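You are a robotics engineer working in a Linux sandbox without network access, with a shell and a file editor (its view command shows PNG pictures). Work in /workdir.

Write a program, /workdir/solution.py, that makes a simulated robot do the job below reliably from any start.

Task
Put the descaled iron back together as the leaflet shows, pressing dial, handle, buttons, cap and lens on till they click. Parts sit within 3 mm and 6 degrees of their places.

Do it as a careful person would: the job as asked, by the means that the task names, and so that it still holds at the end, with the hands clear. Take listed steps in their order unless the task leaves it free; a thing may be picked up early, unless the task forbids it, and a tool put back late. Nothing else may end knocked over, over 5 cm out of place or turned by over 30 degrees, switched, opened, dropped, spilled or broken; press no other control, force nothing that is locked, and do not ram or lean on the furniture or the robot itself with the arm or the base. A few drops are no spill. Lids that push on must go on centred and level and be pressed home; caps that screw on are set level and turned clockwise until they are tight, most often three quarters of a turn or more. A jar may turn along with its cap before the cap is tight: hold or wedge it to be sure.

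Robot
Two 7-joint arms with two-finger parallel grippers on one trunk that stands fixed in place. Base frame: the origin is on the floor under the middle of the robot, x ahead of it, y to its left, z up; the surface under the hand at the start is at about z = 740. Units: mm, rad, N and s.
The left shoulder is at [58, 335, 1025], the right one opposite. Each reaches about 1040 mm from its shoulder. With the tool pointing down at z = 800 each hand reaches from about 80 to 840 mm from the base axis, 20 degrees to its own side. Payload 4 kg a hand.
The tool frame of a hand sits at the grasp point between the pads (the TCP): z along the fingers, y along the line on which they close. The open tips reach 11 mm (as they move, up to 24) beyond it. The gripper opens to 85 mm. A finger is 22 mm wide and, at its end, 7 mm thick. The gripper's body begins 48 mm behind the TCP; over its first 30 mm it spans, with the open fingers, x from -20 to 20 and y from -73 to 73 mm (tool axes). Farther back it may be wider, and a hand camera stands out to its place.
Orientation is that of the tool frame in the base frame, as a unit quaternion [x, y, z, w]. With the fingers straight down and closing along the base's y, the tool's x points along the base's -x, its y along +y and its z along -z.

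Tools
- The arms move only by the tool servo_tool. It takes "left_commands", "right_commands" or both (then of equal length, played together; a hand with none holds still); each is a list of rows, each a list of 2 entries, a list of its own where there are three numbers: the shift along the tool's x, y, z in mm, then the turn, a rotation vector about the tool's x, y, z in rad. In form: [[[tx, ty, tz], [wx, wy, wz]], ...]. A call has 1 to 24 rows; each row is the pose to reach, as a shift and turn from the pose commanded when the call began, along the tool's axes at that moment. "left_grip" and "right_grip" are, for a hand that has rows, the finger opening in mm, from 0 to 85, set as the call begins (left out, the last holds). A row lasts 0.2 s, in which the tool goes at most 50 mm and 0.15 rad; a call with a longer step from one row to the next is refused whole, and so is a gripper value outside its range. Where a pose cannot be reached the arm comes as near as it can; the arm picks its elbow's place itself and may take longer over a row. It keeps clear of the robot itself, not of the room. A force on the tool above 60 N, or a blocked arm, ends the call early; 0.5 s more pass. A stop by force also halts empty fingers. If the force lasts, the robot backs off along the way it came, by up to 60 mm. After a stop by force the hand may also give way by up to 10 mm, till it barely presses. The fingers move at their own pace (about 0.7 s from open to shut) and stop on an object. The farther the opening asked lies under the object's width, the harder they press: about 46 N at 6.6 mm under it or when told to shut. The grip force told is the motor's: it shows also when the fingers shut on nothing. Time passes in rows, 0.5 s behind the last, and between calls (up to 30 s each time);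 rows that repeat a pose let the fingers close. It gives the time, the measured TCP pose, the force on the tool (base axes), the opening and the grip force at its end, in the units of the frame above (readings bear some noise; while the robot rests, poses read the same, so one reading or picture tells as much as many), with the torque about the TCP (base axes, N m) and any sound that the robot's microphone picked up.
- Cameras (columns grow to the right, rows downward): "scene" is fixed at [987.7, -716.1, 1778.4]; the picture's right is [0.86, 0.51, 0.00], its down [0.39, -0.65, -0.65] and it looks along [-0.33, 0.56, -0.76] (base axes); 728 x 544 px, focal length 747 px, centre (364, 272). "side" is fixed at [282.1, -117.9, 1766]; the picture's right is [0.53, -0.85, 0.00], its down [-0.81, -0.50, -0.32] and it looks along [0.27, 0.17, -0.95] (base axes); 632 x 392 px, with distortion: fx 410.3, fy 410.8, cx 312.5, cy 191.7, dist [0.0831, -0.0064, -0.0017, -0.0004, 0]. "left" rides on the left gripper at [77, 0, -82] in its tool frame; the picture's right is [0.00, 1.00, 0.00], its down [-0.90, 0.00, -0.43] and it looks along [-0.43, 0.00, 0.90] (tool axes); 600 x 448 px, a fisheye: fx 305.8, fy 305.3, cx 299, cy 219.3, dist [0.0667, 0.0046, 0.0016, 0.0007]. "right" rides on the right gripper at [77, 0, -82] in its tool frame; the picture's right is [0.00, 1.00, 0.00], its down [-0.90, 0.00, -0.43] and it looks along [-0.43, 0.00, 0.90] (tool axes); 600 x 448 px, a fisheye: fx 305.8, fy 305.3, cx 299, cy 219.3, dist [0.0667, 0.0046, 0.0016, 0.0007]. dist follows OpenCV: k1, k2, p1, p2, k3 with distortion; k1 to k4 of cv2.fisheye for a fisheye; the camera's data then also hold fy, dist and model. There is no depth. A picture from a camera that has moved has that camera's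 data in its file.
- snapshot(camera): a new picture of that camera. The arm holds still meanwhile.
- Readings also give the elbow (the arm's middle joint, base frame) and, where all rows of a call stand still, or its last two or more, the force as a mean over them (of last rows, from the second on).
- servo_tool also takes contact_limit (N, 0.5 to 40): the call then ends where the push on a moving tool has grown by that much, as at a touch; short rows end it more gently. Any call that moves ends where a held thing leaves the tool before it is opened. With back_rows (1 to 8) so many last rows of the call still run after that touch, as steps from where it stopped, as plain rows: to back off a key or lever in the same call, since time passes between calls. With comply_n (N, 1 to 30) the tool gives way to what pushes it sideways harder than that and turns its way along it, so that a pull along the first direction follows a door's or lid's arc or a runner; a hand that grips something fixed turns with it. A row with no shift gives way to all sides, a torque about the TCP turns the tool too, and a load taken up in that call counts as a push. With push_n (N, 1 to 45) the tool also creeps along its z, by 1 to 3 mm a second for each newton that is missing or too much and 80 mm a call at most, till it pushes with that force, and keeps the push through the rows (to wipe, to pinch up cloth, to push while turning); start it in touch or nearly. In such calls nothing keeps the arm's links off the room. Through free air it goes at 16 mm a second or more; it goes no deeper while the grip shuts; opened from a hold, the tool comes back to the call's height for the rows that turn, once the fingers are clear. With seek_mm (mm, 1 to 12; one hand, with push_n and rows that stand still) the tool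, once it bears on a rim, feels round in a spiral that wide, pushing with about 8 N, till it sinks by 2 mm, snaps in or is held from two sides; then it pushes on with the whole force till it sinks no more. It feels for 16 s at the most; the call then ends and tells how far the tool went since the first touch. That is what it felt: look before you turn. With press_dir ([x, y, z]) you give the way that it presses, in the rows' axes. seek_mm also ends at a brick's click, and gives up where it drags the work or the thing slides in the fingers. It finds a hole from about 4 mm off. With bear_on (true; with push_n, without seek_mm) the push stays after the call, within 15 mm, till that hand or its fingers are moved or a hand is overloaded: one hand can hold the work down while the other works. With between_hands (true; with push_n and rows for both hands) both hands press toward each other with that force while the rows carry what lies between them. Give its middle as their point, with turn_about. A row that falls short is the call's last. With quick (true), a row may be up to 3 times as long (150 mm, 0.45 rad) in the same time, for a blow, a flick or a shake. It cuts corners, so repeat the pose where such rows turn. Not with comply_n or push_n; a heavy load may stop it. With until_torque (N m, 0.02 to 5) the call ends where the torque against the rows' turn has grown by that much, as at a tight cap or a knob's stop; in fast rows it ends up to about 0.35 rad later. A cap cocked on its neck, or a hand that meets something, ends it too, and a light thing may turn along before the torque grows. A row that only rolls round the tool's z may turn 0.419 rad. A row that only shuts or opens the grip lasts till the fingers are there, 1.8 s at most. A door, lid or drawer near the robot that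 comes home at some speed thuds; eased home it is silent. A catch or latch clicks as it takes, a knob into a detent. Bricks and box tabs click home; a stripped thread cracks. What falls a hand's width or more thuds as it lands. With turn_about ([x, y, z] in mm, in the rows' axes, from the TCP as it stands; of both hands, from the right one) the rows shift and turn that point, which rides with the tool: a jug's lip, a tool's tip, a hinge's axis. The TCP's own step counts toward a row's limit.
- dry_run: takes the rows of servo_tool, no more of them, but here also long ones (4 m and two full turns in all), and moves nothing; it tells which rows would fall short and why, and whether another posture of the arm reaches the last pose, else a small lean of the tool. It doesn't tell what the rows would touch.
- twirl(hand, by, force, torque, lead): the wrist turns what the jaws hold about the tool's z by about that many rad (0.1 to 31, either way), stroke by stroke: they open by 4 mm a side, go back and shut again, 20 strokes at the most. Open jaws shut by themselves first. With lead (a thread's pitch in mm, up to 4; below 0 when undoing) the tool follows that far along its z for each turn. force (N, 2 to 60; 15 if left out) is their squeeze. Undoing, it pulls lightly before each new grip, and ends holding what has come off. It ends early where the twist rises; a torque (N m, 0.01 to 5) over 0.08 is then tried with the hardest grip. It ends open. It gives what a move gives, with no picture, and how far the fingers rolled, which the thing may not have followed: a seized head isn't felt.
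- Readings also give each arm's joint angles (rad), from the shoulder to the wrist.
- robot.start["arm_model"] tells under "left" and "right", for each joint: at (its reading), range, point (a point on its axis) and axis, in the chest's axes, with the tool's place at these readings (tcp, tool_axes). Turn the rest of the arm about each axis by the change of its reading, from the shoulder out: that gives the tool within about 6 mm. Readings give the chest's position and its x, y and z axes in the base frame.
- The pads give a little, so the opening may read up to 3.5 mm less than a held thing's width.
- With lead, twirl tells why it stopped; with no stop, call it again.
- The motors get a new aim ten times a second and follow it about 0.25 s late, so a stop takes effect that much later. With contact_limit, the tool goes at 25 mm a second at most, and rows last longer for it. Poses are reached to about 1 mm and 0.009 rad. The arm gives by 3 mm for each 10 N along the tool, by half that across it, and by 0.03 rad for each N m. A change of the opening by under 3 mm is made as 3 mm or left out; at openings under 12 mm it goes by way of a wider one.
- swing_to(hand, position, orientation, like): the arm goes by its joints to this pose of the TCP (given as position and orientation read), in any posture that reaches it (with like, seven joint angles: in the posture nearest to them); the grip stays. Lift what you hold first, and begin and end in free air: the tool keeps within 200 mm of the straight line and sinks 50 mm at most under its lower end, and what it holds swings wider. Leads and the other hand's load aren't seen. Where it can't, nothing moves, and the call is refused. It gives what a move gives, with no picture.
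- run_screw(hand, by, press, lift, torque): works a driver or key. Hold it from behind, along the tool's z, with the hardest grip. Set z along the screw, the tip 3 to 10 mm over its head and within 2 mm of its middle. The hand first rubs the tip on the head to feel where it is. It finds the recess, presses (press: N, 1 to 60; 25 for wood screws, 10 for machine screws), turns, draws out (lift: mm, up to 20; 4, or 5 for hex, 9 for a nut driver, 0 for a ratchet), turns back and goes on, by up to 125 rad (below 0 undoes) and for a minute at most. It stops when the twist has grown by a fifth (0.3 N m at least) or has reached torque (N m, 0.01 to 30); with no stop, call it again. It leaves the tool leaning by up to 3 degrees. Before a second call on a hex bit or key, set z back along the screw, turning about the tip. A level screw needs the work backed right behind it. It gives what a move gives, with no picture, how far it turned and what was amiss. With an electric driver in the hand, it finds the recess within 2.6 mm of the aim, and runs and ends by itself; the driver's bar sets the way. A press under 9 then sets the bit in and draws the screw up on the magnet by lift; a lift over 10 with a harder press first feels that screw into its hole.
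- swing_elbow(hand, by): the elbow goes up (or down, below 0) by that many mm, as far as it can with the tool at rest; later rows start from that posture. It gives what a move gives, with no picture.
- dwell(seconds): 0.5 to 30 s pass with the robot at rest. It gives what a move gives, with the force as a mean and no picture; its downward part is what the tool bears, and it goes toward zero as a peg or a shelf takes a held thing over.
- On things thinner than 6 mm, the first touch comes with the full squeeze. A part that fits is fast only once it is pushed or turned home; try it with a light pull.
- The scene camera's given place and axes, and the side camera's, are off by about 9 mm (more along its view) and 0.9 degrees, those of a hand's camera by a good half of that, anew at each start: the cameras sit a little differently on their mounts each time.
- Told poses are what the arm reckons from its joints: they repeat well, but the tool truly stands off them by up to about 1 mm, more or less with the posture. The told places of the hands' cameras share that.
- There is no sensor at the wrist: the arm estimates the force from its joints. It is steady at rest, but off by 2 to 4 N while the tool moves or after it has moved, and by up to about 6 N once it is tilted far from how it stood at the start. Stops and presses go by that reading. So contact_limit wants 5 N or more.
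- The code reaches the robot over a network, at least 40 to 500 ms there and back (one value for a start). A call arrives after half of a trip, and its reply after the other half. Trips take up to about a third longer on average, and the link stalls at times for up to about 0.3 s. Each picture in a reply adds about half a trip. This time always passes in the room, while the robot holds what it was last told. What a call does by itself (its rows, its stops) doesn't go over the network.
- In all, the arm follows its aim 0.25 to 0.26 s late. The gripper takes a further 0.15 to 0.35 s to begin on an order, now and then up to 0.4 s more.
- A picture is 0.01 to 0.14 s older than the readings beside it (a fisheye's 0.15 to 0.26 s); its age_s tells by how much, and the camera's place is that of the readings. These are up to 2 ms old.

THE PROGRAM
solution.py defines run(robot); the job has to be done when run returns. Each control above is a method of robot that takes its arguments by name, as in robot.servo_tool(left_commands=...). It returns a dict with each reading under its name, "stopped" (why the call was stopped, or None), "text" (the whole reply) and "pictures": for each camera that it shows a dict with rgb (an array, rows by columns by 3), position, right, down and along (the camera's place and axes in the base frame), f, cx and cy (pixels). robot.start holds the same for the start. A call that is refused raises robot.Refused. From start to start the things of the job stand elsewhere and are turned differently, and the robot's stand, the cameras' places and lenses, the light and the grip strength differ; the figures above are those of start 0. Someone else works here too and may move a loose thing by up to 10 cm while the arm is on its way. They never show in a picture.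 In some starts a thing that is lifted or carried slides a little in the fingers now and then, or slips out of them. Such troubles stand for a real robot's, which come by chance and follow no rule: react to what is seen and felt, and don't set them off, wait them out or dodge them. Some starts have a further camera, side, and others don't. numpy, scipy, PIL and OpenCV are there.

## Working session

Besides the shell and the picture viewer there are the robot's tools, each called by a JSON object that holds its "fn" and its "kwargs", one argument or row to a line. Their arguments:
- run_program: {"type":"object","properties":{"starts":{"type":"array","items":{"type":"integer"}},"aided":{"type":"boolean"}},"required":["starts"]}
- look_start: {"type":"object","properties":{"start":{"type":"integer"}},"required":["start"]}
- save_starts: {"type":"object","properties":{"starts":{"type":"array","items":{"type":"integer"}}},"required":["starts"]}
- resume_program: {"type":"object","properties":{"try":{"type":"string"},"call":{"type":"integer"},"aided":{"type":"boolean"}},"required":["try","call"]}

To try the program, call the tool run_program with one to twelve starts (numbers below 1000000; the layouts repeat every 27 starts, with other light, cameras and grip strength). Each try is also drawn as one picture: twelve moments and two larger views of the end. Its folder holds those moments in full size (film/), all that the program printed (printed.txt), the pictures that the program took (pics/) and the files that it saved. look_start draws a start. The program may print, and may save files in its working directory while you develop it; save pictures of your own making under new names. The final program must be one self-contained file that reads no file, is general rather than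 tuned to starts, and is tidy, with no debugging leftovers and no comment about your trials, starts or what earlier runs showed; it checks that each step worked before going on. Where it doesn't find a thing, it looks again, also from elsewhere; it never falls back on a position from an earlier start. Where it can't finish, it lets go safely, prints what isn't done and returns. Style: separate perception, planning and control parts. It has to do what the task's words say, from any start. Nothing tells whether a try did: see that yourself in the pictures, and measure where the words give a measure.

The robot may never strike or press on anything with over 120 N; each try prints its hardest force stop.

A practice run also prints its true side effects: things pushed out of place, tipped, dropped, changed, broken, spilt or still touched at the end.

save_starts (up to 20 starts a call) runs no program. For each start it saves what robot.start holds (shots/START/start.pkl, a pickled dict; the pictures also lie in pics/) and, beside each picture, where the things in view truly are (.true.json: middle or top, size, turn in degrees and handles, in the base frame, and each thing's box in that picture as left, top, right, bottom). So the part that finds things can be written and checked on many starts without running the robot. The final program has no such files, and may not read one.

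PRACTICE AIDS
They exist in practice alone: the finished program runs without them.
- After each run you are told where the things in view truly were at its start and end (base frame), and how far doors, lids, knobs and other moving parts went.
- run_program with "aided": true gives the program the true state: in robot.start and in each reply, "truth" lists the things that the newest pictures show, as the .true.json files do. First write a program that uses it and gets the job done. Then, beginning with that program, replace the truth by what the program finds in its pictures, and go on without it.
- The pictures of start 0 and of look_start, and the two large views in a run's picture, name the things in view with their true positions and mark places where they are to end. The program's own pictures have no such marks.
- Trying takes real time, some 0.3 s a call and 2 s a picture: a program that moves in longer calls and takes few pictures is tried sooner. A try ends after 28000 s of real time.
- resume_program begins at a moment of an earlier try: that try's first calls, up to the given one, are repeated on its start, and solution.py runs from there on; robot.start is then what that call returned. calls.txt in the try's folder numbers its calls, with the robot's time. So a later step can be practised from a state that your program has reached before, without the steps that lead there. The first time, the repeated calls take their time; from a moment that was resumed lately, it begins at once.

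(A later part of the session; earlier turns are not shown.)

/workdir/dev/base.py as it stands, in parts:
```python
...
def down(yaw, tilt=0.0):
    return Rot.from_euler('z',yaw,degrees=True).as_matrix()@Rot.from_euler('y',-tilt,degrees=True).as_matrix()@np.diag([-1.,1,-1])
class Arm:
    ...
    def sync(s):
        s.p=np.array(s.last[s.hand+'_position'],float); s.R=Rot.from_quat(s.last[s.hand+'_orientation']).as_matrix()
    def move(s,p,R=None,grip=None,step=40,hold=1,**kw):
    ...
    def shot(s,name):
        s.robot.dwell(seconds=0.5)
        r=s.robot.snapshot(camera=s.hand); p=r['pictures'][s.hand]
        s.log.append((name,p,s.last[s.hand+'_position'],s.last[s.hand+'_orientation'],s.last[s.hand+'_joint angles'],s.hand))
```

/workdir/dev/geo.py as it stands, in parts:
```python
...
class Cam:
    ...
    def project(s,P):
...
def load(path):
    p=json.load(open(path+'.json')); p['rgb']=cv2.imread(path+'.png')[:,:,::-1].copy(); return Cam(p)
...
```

View /workdir/v/a.png

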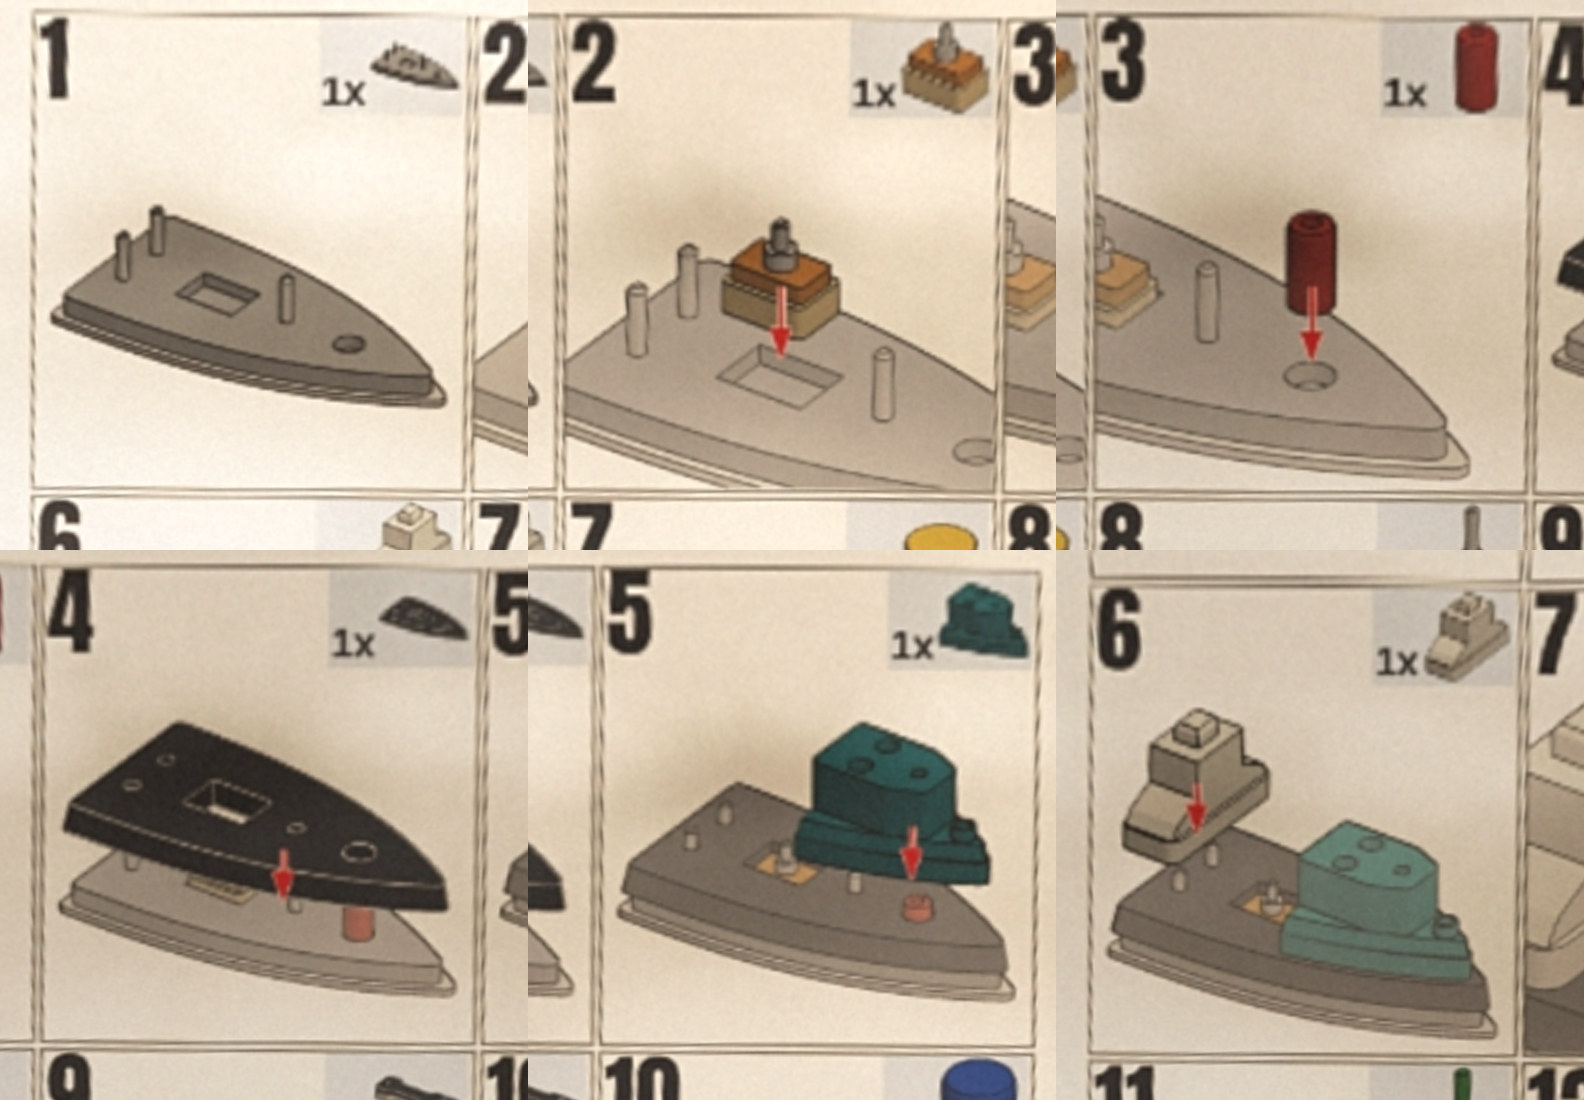

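View /workdir/v/b.png

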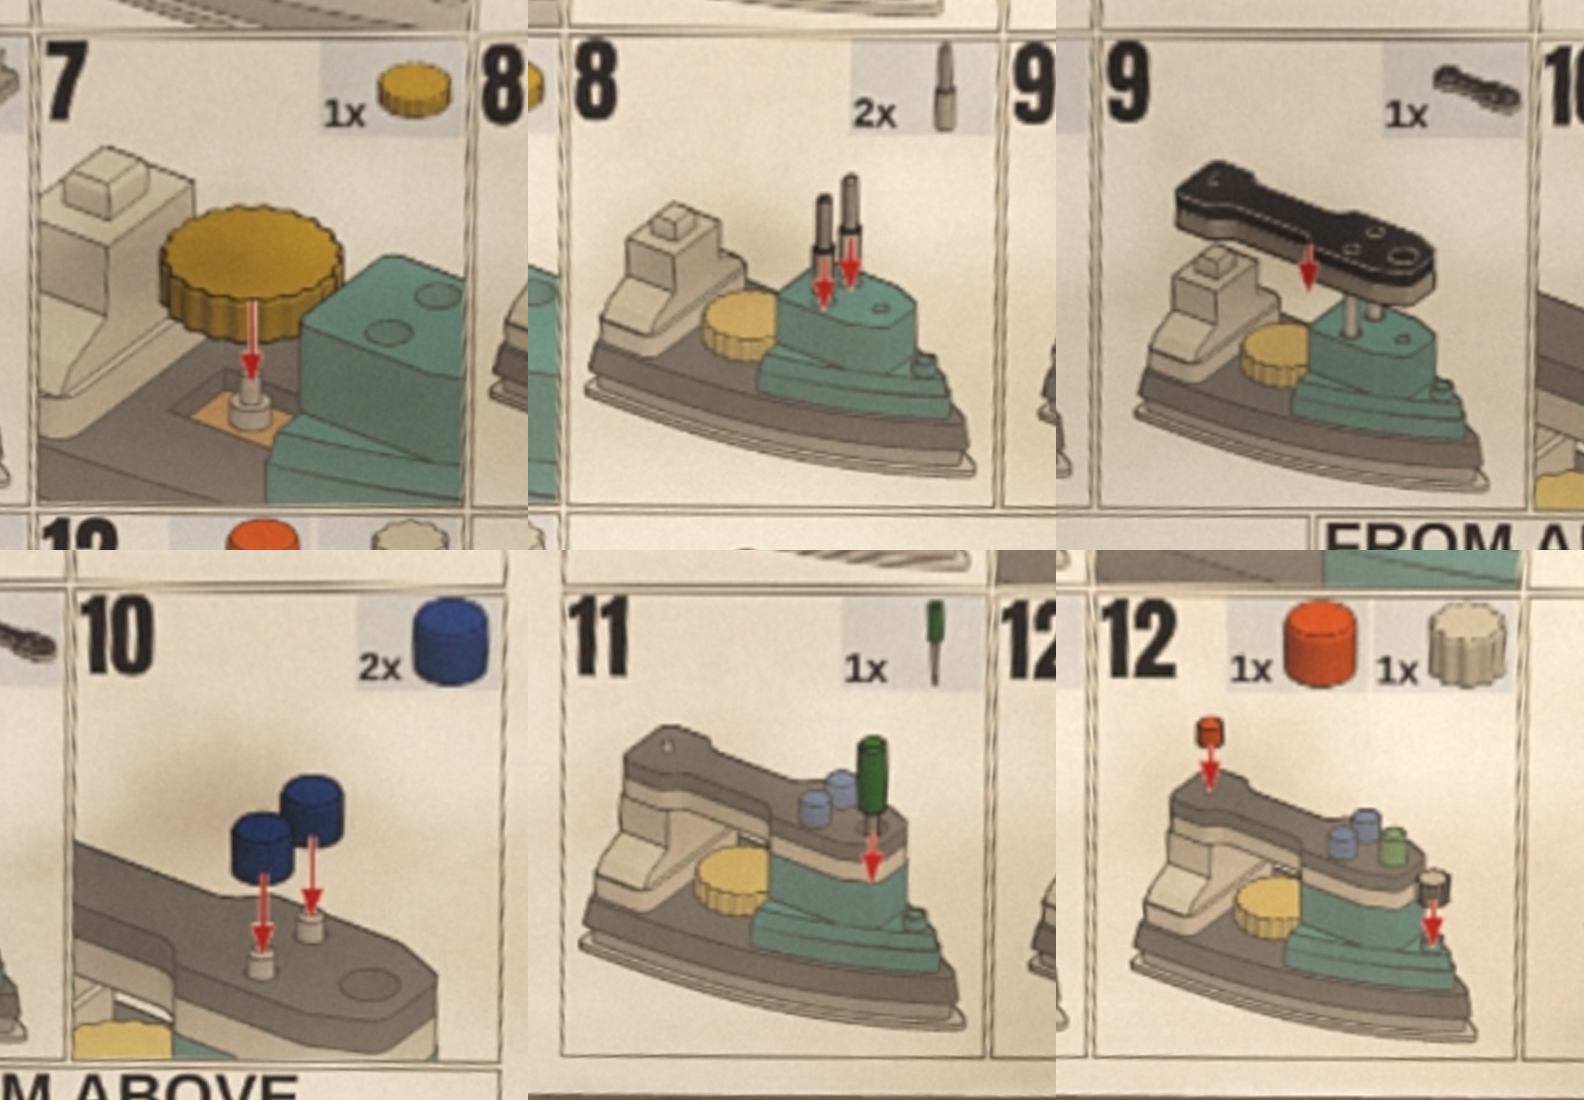

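View /workdir/v/c.png

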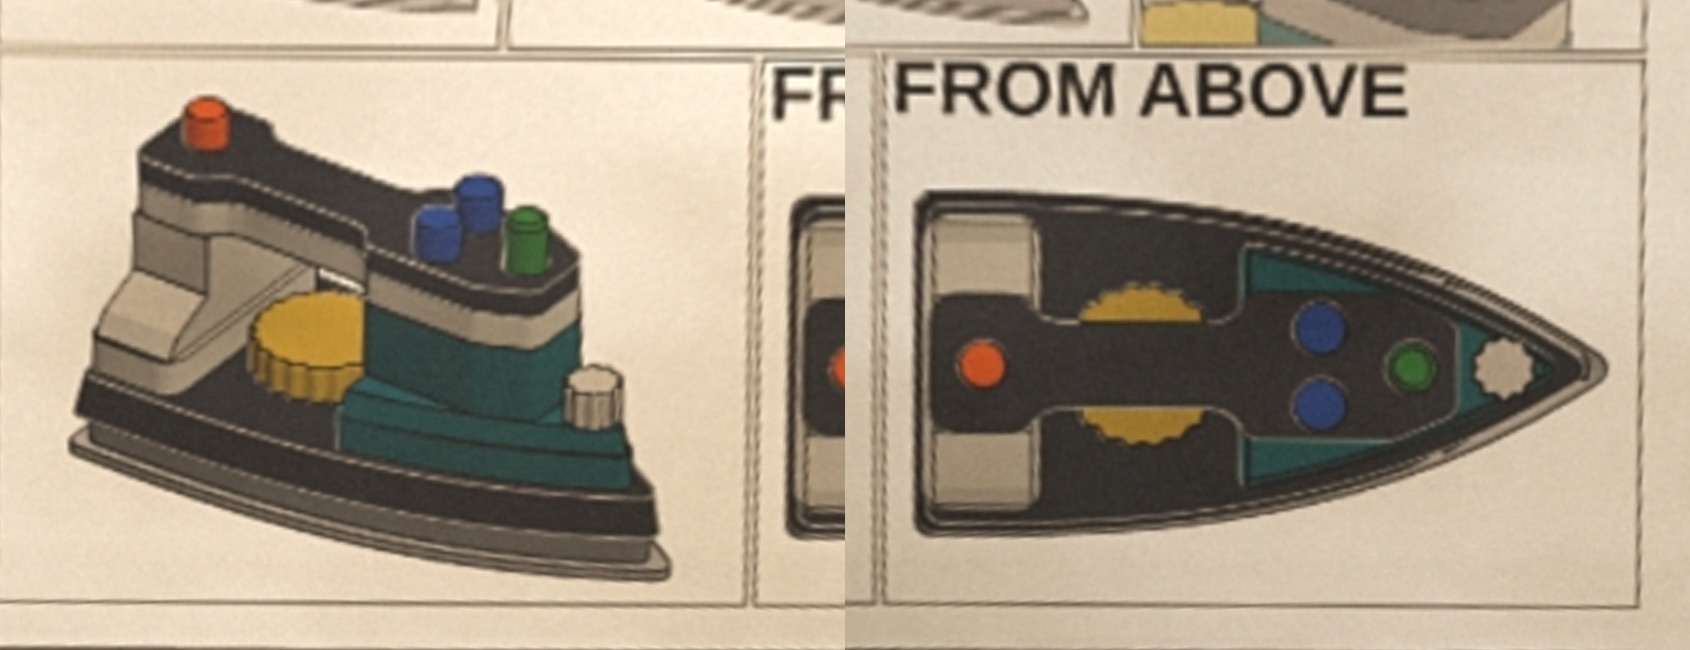

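```bash
cd /workdir; cat >> dev/base.py <<'E'
    def swing(s,p,R):
        q=best_ik(s.hand,p,R)
        if q is None: return None
        try: s.last=s.robot.swing_to(hand=s.hand,position=[float(v) for v in p],orientation=[float(v) for v in Rot.from_matrix(R).as_quat()],like=[float(v) for v in q])
        except s.robot.Refused as e:
            print('refused',e); return None
        s.sync(); return q
def Rz(a): c,s=np.cos(a),np.sin(a); return np.array([[c,-s,0],[s,c,0],[0,0,1]])
def Ry(a): c,s=np.cos(a),np.sin(a); return np.array([[c,0,s],[0,1,0],[-s,0,c]])
def ik(hand,p,R,sw):
    p=np.array(p,float)
    if hand=='right':
        M=np.diag([1.,-1,1]); p=M@p; R=M@R@M
    a,b=420.8,314.3; S=np.array([58,335,1025.]); W=p-309.5*R[:,2]; d=W-S; L=np.linalg.norm(d)
    if L>728: return None
    d/=L; al=np.arccos((a*a+L*L-b*b)/(2*a*L)); n=np.array([0,0,1.])-d*d[2]; n/=np.linalg.norm(n)
    n=n*np.cos(sw)+np.cross(n,d)*np.sin(sw)
    u=d*np.cos(al)+n*np.sin(al); f=(W-S-a*u)/b
    q1=-np.arctan2(u[1],u[0]); q2=np.arccos(u[2]); R2=Rz(-q1)@Ry(q2); t=R2.T@f
    q3=np.arctan2(t[1],t[0]); q4=np.arccos(t[2]); R4=R2@Rz(q3)@Ry(q4); t=R4.T@R[:,2]
    q5=np.arctan2(t[1],t[0]); q6=np.arccos(t[2]); t=(R4@Rz(q5)@Ry(q6)).T@R[:,0]
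    return np.array([q1,q2,q3,q4,q5,q6,np.arctan2(-t[1],-t[0])])
def best_ik(hand,p,R):
    for sw in (0,0.3,-0.3,0.6,-0.6,0.9,-0.9):
        q=ik(hand,p,R,sw)
        if q is not None and abs(q[6])<2.85 and q[5]<1.95 and q[3]<2.45: return q
E
cat > dev/e4.py <<'E'
def run(robot):
    A={'left':Arm(robot,'left'),'right':Arm(robot,'right')}
    park={'left':[330,600,1080],'right':[330,-600,1080]}
    def gopark(h):
        a=A[h]; a.move([a.p[0],a.p[1],max(a.p[2],960)]); a.swing(park[h],down(-10 if h=='left' else 10))
    gopark('right')
    T={}
    for t in robot.start['truth']: T.setdefault(t['name'].split()[-1],t)
    def view(a,name,c,yaw,tilt,dist,zmin):
        R=down(yaw,tilt); ray=R@np.array([-0.25,0,0.968])
        while True:
            p=np.array(c)-ray*dist-R@np.array([77,0,-82.])
            if p[2]>=zmin: break
            dist+=3
        hi=p.copy(); hi[2]=max(p[2],925)
        if best_ik(a.hand,p,R) is None or best_ik(a.hand,hi,R) is None or p[0]>720: print('skip',name,yaw,tilt); return
        if a.p[2]<920: a.move([a.p[0],a.p[1],925],hold=0)
        t0=a.last['clock']; q=a.swing(hi,R)
        if q is None: return
        print(name,yaw,tilt,round(a.last['clock']-t0,1),(a.p-hi).round(1),(a.last[a.hand+'_joint angles']-q).round(2))
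        a.move(p,R); a.shot(name)
    def part(h,name,views,off=0,zmin=None,dist=150):
        t=T[name]; y=t['yaw']; c=np.array(t['centre'])+off*np.array([np.cos(np.radians(y)),np.sin(np.radians(y)),0])
        c[2]=t['foot_top_z'][1]-5 if name!='soleplate' else 755
        for dy,tilt in views: view(A[h],name,c,y+dy,tilt,dist,(zmin or max(t['foot_top_z'][1]+22,815))+tilt*0.6)
    four=[(0,0),(90,0),(180,0),(270,0)]; side=[(0,35),(90,35),(180,35),(270,35)]; diag=[(45,20),(135,20),(225,20),(315,20)]
    part('left','skirt',four+[(90,30),(0,30),(180,30)],dist=190)
    part('left','skirt',[(0,-20),(180,-20),(90,-20),(270,-20)],dist=260)
    part('left','rest',four+side+diag[:2]); part('left','handle',four+side,dist=180)
    part('left','soleplate',four+side,zmin=860,dist=190)
    part('left','pump',side[1::2]+four[1::2],zmin=862); part('left','rod',side[1::2],zmin=865)
    part('left','seal',side[:3]+four[:2],zmin=850)
    gopark('left')
    part('right','soleplate',four+[(0,-20),(180,-20),(45,25),(135,25)],zmin=860,dist=190)
    part('right','tank',four+side+diag[:2]); part('right','thermostat',four+side[:3],dist=130)
    for n in ('dial','cap','lens','button'): part('right',n,[(0,0),(180,0),(90,35),(270,35)],dist=120)
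    a=A['right']; a.move([a.p[0],a.p[1],930]); a.swing([560,-480,930],down(-90))
    for g in (85,70,55,40,25,12,0):
        a.move(a.p,grip=g,hold=6); print(g,a.last['right_width']); a.shot('grip%.1f'%a.last['right_width'])
    pickle.dump((A['left'].log+A['right'].log,robot.start['truth']),open('log.pkl','wb'))
E
cat dev/base.py dev/e4.py > solution.py
```

```text
(no output)
```

{"fn": "run_program", "kwargs": {
  "starts": [13],
  "aided": true
}}

```text
start 13: the program ran to its end; ended at 832 s after 400 calls; force stops 0; side effects: none; picture: runs/006_start13/film.png
truly, at the start (base frame, mm): steel iron soleplate middle [552.0, 119.0, 762.0], turned -94.0 degrees; cream thermostat middle [460.0, -172.0, 759.0], turned -110.0 degrees; red steam seal middle [451.0, 105.0, 756.0], turned -9.0 degrees; dark heat skirt middle [564.0, 306.0, 748.0], turned 0.0 degrees; teal water tank middle [615.0, -111.0, 767.0], turned -105.0 degrees; white heel rest middle [626.0, 452.0, 772.0], turned -12.0 degrees; white piston pump middle [391.0, 53.0, 777.0], turned -89.0 degrees; white piston pump middle [392.0, 3.0, 777.0], turned -89.0 degrees; green anti-scale rod middle [393.0, -48.0, 796.0], turned -89.0 degrees; yellow heat dial middle [700.0, -229.0, 747.0], turned -11.0 degrees; iron handle middle [463.0, 420.0, 755.0], turned 13.0 degrees; blue pump button middle [657.0, 17.0, 747.0], turned 28.0 degrees; blue pump button middle [598.0, -312.0, 747.0], turned -51.0 degrees; white filler cap middle [499.0, -258.0, 748.0], turned 168.0 degrees; orange pilot lens middle [407.0, -222.0, 747.0], turned 122.0 degrees; wooden parts rack middle [392.0, 28.0, 760.0], turned -89.0 degrees
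truly, at the end (base frame, mm): steel iron soleplate middle [552.0, 119.0, 762.0], turned -94.0 degrees; cream thermostat middle [460.0, -172.0, 759.0], turned -110.0 degrees; red steam seal middle [451.0, 105.0, 756.0], turned -9.0 degrees; dark heat skirt middle [564.0, 306.0, 748.0], turned 0.0 degrees; teal water tank middle [615.0, -111.0, 767.0], turned -105.0 degrees; white heel rest middle [626.0, 452.0, 772.0], turned -12.0 degrees; white piston pump middle [391.0, 53.0, 777.0], turned -89.0 degrees; white piston pump middle [392.0, 3.0, 777.0], turned -89.0 degrees; green anti-scale rod middle [393.0, -48.0, 796.0], turned -89.0 degrees; yellow heat dial middle [700.0, -229.0, 747.0], turned -11.0 degrees; iron handle middle [463.0, 420.0, 755.0], turned 13.0 degrees; blue pump button middle [657.0, 17.0, 747.0], turned 28.0 degrees; blue pump button middle [598.0, -312.0, 747.0], turned -51.0 degrees; white filler cap middle [499.0, -258.0, 748.0], turned 168.0 degrees; orange pilot lens middle [407.0, -222.0, 747.0], turned 122.0 degrees; lint roller middle [960.0, -420.0, 766.0], turned -76.0 degrees
 0.01 -0.02 -0.  ]
soleplate -94.0 -20 6.4 [-0.2 -0.1  0.1] [-0.04 -0.01 -0.05  0.01  0.04 -0.01 -0.02]
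skip soleplate 86.0 -20
soleplate -49.0 25 2.9 [-0.4  0.4  0. ] [-0.   -0.03  0.01  0.06 -0.01 -0.03 -0.01]
soleplate 41.0 25 4.8 [ 0.1 -0.2  0.1] [-0.01  0.01 -0.01  0.    0.01 -0.   -0.  ]
tank -105.0 0 5.7 [ 0.  -0.4 -0.1] [ 0.   -0.01  0.02  0.02 -0.01 -0.01  0.02]
tank -15.0 0 5.3 [-0.1 -0.3  0.2] [-0.01 -0.01  0.    0.02 -0.01 -0.01  0.01]
tank 75.0 0 14.5 [0.3 0.  0.2] [-0.01 -0.01 -0.01  0.02  0.01 -0.01  0.01]
tank 165.0 0 5.3 [-0.7  0.2  0.3] [-0.01 -0.01 -0.    0.02  0.01 -0.01 -0.  ]
skip tank -105.0 35
tank -15.0 35 7.4 [-0.1 -0.5 -0.5] [-0.03 -0.01 -0.02  0.02  0.02 -0.   -0.01]
tank 75.0 35 9.6 [ 0.1 -0.5  0.9] [-0.01 -0.01  0.01  0.01 -0.01  0.01  0.02]
skip tank 165.0 35
tank -60.0 20 9.0 [ 0.7 -0.8  0. ] [-0.02 -0.01 -0.02  0.02  0.02 -0.01 -0.01]
tank 30.0 20 12.3 [-0.1  0.1 -0.8] [ 0.01 -0.02  0.03  0.02 -0.01  0.    0.02]
thermostat -110.0 0 10.9 [-0.3  0.  -0.1] [-0.02 -0.01 -0.01  0.01  0.   -0.    0.01]
thermostat -20.0 0 5.2 [ 0.2  0.4 -0.8] [-0.04 -0.   -0.05  0.01  0.03 -0.01 -0.01]
thermostat 70.0 0 14.7 [-0.2  0.3 -0.3] [ 0.01 -0.01  0.03  0.02 -0.02 -0.01  0.03]
thermostat 160.0 0 5.2 [ 0.4  0.4 -0.4] [-0.03 -0.01 -0.02  0.01  0.01 -0.01 -0.01]
thermostat -110.0 35 4.5 [ 0.2  0.3 -0.6] [-0.02 -0.01 -0.02  0.02  0.01 -0.01 -0.01]
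thermostat -20.0 35 3.5 [ 0.1  0.4 -0.5] [-0.03 -0.01 -0.02  0.01  0.03 -0.   -0.02]
thermostat 70.0 35 7.6 [0.6 0.4 0.6] [-0.   -0.01  0.02  0.    0.    0.01  0.01]
skip dial -11.0 0
dial 169.0 0 3.6 [ 0.7  0.2 -0.4] [ 0.   -0.01  0.03  0.01 -0.02 -0.01  0.02]
dial 79.0 35 3.8 [0.2 0.4 0.8] [-0.   -0.01  0.01  0.01 -0.01  0.    0.01]
skip dial 259.0 35
cap 168.0 0 3.6 [ 0.3  0.2 -0.2] [-0.02 -0.01 -0.02  0.01  0.01 -0.01  0.01]
cap 348.0 0 10.0 [-0.  -0.2 -0.4] [-0.05 -0.   -0.06  0.01  0.04 -0.   -0.02]
cap 258.0 35 6.8 [ 0.4 -0.3 -1. ] [-0.01 -0.01 -0.    0.02  0.01 -0.01  0.  ]
cap 438.0 35 5.7 [ 0.1 -0.3  0.5] [-0.01 -0.    0.01  0.    0.    0.01  0.01]
lens 122.0 0 2.9 [-0.4  0.4  0.3] [-0.02 -0.01 -0.01  0.01  0.   -0.    0.02]
lens 302.0 0 10.4 [-0.2  0.1 -0.1] [-0.03 -0.01 -0.02  0.01  0.01 -0.   -0.  ]
lens 212.0 35 6.0 [ 0.4 -0.4 -0.3] [-0.01 -0.01  0.01  0.02 -0.   -0.01  0.02]
skip lens 392.0 35
skip button 28.0 0
button 208.0 0 3.0 [-0.2 -0.7  0.6] [-0.01 -0.02 -0.01  0.03  0.01 -0.02  0.  ]
skip button 118.0 35
skip button 298.0 35
85 85.2
70 70.4
55 55.2
40 40.0
25 25.2
12 12.0
0 0.0
```

```bash
cd /workdir; cat > dev/sheet.py <<'E'
import cv2,numpy as np,pickle,sys
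sys.path.insert(0,'/workdir/dev')
from geo import *
def tile(ims,out,n=3):
    ims=list(ims)
    while len(ims)%n: ims.append(ims[0]*0)
    cv2.imwrite(out,np.vstack([np.hstack(ims[i:i+n]) for i in range(0,len(ims),n)]))
def persp(c,P,half,size=400):
    "virtual upright pinhole view centred on P"
    d=np.array(P,float)-c.pos; D=np.linalg.norm(d); d/=D; r=np.cross(d,[0,0,1.]); r/=np.linalg.norm(r); dn=np.cross(d,r)
    g=(np.arange(size)-size/2+.5)*2*half/size; X,Y=np.meshgrid(g,g)
    uv=c.project(np.array(P)+X[...,None]*r+Y[...,None]*dn).astype('f4')
    return cv2.remap(c.rgb[:,:,::-1],uv[...,0],uv[...,1],cv2.INTER_CUBIC)
E
python3 -c "
import sys; sys.path.insert(0,'dev')
from sheet import *
L,T=pickle.load(open('runs/006_start13/log.pkl','rb'))
print(T[0]); print([(i,l[0]) for i,l in enumerate(L)])
D={}
for t in T: D.setdefault(t['name'].split()[-1],t)
def go(names,out,n):
    ims=[]
    for i,l in enumerate(L):
        if l[0] in names:
            t=D[l[0]]; im=persp(Cam(l[1]),t['centre'],max(t['size'])*0.62+5,380); cv2.putText(im,str(i),(5,25),0,0.8,(0,0,255),2); ims.append(im)
    tile(ims,out,n)
go(['rest','tank'],'v/a.png',5); go(['thermostat','pump','rod','seal','dial','cap','lens','button'],'v/b.png',6)
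"
```

```text
{'name': 'steel iron soleplate', 'centre': [552.0, 119.0, 762.0], 'size': [226.0, 112.0, 44.0], 'yaw': -94.0, 'tilt': 0, 'foot_top_z': [740.0, 784.0]}
[(0, 'skirt'), (1, 'skirt'), (2, 'skirt'), (3, 'skirt'), (4, 'skirt'), (5, 'skirt'), (6, 'skirt'), (7, 'skirt'), (8, 'skirt'), (9, 'rest'), (10, 'rest'), (11, 'rest'), (12, 'rest'), (13, 'rest'), (14, 'rest'), (15, 'rest'), (16, 'rest'), (17, 'rest'), (18, 'handle'), (19, 'handle'), (20, 'handle'), (21, 'handle'), (22, 'handle'), (23, 'handle'), (24, 'handle'), (25, 'soleplate'), (26, 'soleplate'), (27, 'soleplate'), (28, 'soleplate'), (29, 'soleplate'), (30, 'soleplate'), (31, 'soleplate'), (32, 'pump'), (33, 'pump'), (34, 'pump'), (35, 'pump'), (36, 'rod'), (37, 'rod'), (38, 'seal'), (39, 'seal'), (40, 'seal'), (41, 'seal'), (42, 'seal'), (43, 'soleplate'), (44, 'soleplate'), (45, 'soleplate'), (46, 'soleplate'), (47, 'soleplate'), (48, 'soleplate'), (49, 'soleplate'), (50, 'tank'), (51, 'tank'), (52, 'tank'), (53, 'tank'), (54, 'tank'), (55, 'tank'), (56, 'tank'), (57, 'tank'), (58, 'thermostat'), (59, 'thermostat'), (60, 'thermostat'), (61, 'thermostat'), (62, 'thermostat'), (63, 'thermostat'), (64, 'thermostat'), (65, 'dial'), (66, 'dial'), (67, 'cap'), (68, 'cap'), (69, 'cap'), (70, 'cap'), (71, 'lens'), (72, 'lens'), (73, 'lens'), (74, 'button'), (75, 'grip85.2'), (76, 'grip70.4'), (77, 'grip55.2'), (78, 'grip40.0'), (79, 'grip25.2'), (80, 'grip12.0'), (81, 'grip0.0')]
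```

View /workdir/v/a.png

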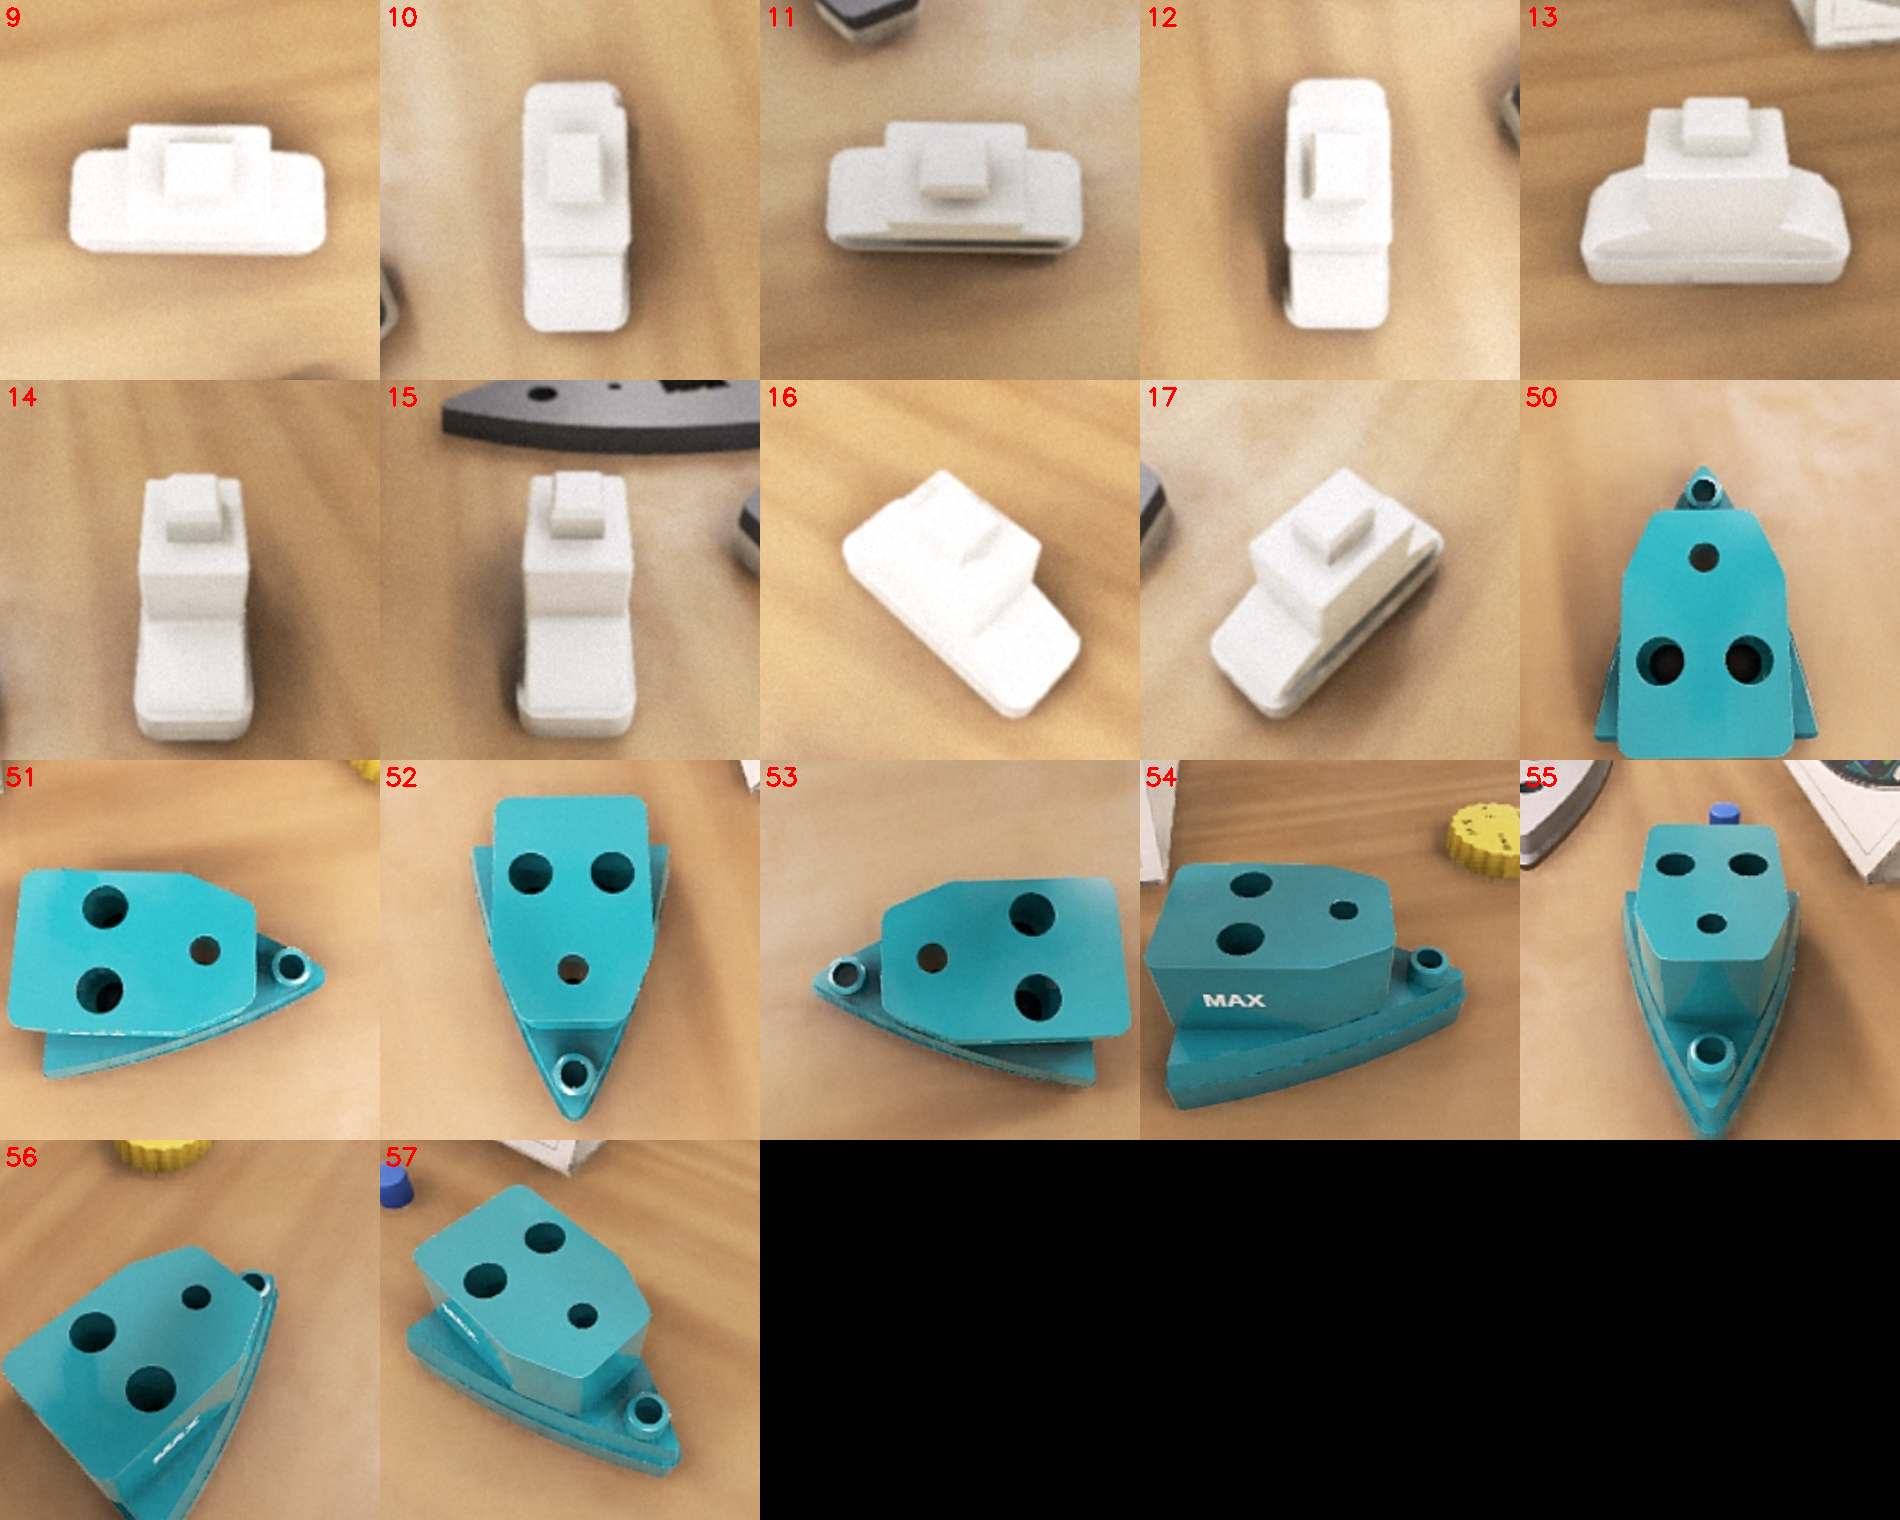

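View /workdir/v/b.png

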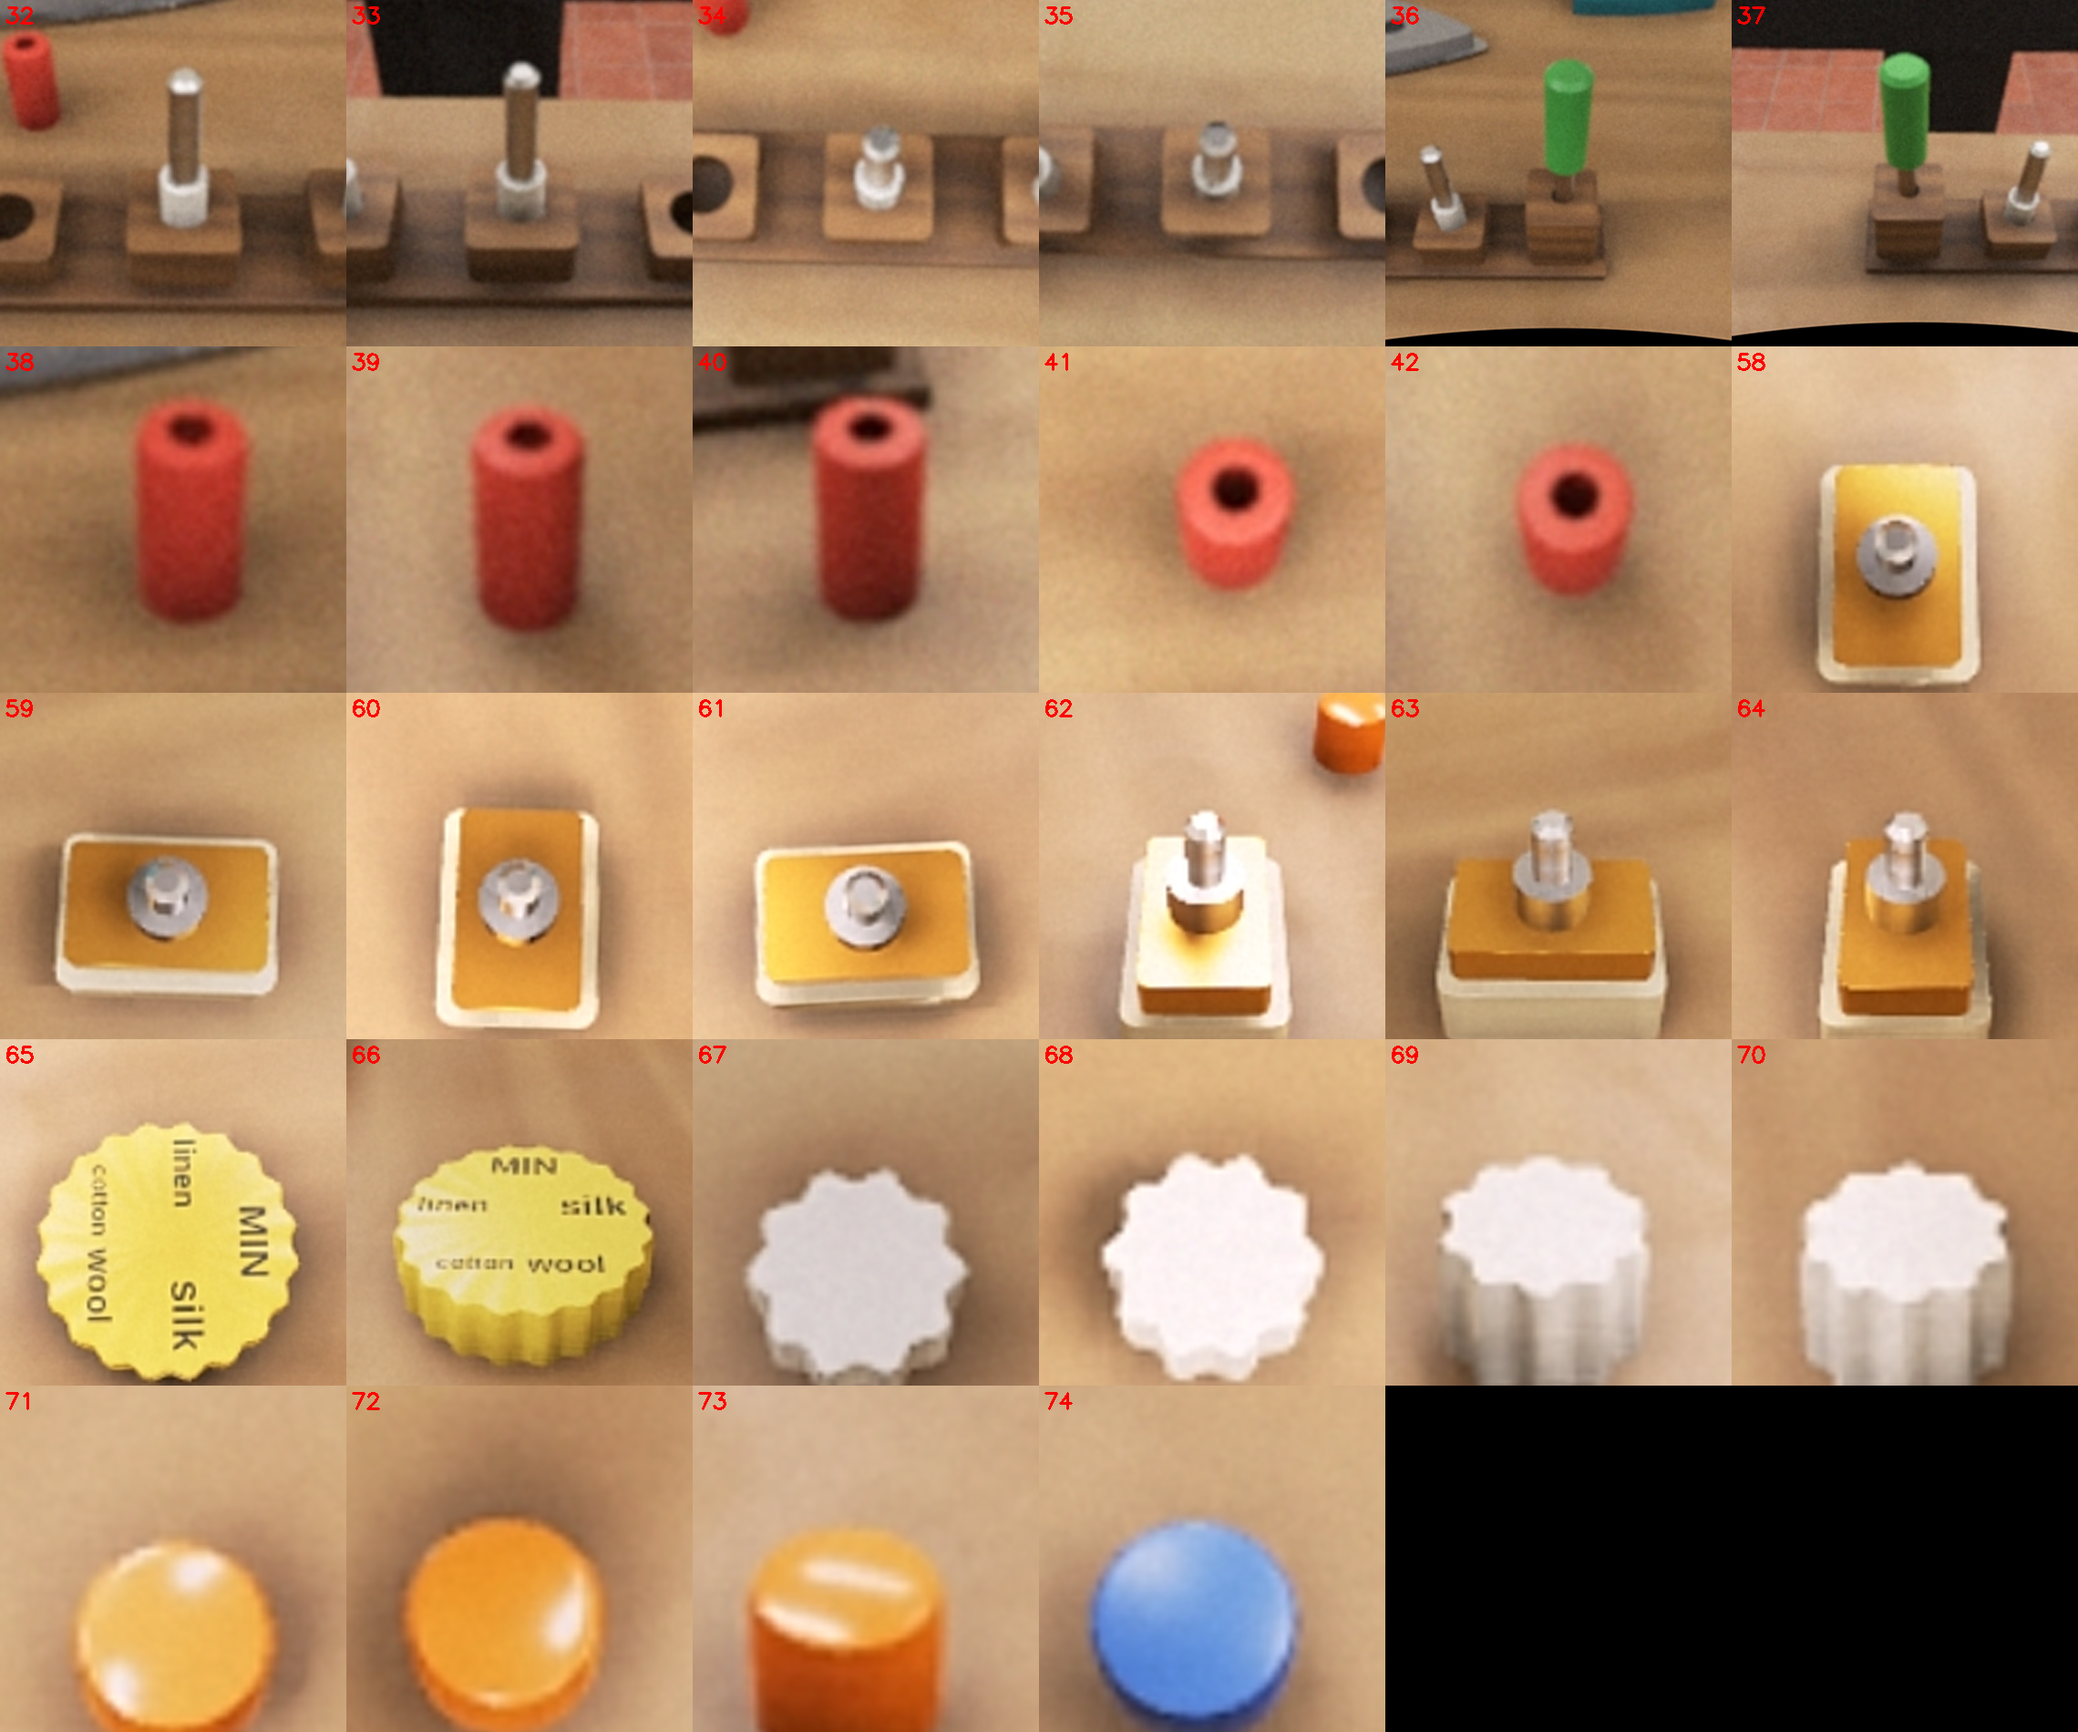

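```bash
cd /workdir; cat > dev/ba0.py <<'E'
import sys; sys.path.insert(0,'dev')
from sheet import *
from scipy.spatial.transform import Rotation as Rot
from scipy.optimize import least_squares
L,T=pickle.load(open('runs/006_start13/log.pkl','rb'))
D={}
for t in T: D.setdefault(t['name'].split()[-1],t)
def Rz(a): c,s=np.cos(a),np.sin(a); return np.array([[c,-s,0],[s,c,0],[0,0,1]])
def cam(i,he):
    c=Cam(L[i][1]); c.pos=c.pos+c.R@he[:3]; c.R=c.R@Rot.from_rotvec(he[3:]).as_matrix(); return c
def ortho(c,pose,z,hx,hy,s):
    X,Y=np.meshgrid(np.arange(-hx,hx,1/s),np.arange(hy,-hy,-1/s))
    P=np.stack([X,Y,0*X],-1)@Rz(pose[2]).T+[pose[0],pose[1],z]
    uv=c.project(P).astype('f4'); return cv2.remap(c.rgb[:,:,::-1],uv[...,0],uv[...,1],cv2.INTER_CUBIC),P
if __name__=='__main__':
  HE={}
  for hand,sets in (('left',[('skirt',756,range(0,9)),('handle',762,range(18,25))]),('right',[('tank',794,range(50,58))])):
    obs=[]
    for name,z,idx in sets:
        t=D[name]; pose=[*t['centre'][:2],np.radians(t['yaw'])]
        for i in idx:
            c=cam(i,np.zeros(6)); im,P=ortho(c,pose,z,110,50,4); g=cv2.GaussianBlur(im.astype('f4').mean(2),(0,0),1)
            bg=cv2.medianBlur(g.astype('u1'),121).astype('f4'); m=(g<0.62*bg).astype('u1')
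            cs,_=cv2.findContours(m,cv2.RETR_EXTERNAL,cv2.CHAIN_APPROX_NONE)
            for k in cs:
                a=cv2.contourArea(k)
                if a<300 or a>6000: continue
                (x,y),r=cv2.minEnclosingCircle(k)
                if a/(np.pi*r*r)<0.78: continue
                (x,y),ax,_=cv2.fitEllipse(k); q=np.array([x/4-110,50-y/4,0]); W=Rz(pose[2])@q+[pose[0],pose[1],z]
                obs.append((name,i,q[:2],c.project(W),np.mean(ax)/4,W))
    cl=[]
    for o in obs:
        for k in cl:
            if k[0][0]==o[0] and np.linalg.norm(np.mean([x[2] for x in k],0)-o[2])<11: k.append(o); break
        else: cl.append([o])
    cl=[k for k in cl if len(k)>=3]
    def res(x):
        r=[]
        for j,k in enumerate(cl):
            for o in k: r+=list(cam(o[1],x[:6]).project(x[6+3*j:9+3*j])-o[3])
        return np.array(r)
    x0=np.r_[np.zeros(6),np.ravel([k[0][5] for k in cl])]
    s=least_squares(res,x0,loss='soft_l1',x_scale=np.r_[1,1,1,.005,.005,.005,np.ones(len(x0)-6)])
    print(hand,s.x[:3].round(2),np.degrees(s.x[3:6]).round(2),np.median(abs(s.fun))); HE[hand]=s.x[:6]
    for j,k in enumerate(cl):
        t=D[k[0][0]]; print(k[0][0],len(k),(Rz(-np.radians(t['yaw']))@(s.x[6+3*j:9+3*j]-[*t['centre'][:2],740])).round(2),np.mean([o[4] for o in k]).round(1))
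  pickle.dump(HE,open('dev/he13.pkl','wb'))
E
python3 dev/ba0.py
```

```text
left [-0.62 -0.08 -5.86] [-0.32  0.89 -0.6 ] 0.3408829649131633
skirt 9 [-89.35 -19.06  16.3 ] 7.3
skirt 9 [ 8.26 -0.85 16.2 ] 7.3
skirt 9 [50.16  0.14 16.44] 16.1
skirt 9 [-90.08  12.92  16.25] 7.2
handle 7 [ 41.19 -12.12  24.42] 8.8
handle 7 [40.76 12.92 24.42] 8.9
handle 4 [70.56  1.09 24.49] 15.6
right [ 0.02  5.44 13.39] [ 0.51 -0.33  0.39] 0.12916665085947443
tank 5 [-23.87 -10.49  54.48] 13.3
tank 5 [ 4.72  1.19 54.24] 8.6
tank 5 [-23.72  13.27  54.16] 13.2
tank 3 [-24.01 -10.61  53.75] 13.3
tank 3 [ 4.68  1.17 54.09] 8.7
tank 3 [-23.87  13.2   53.77] 13.2
```

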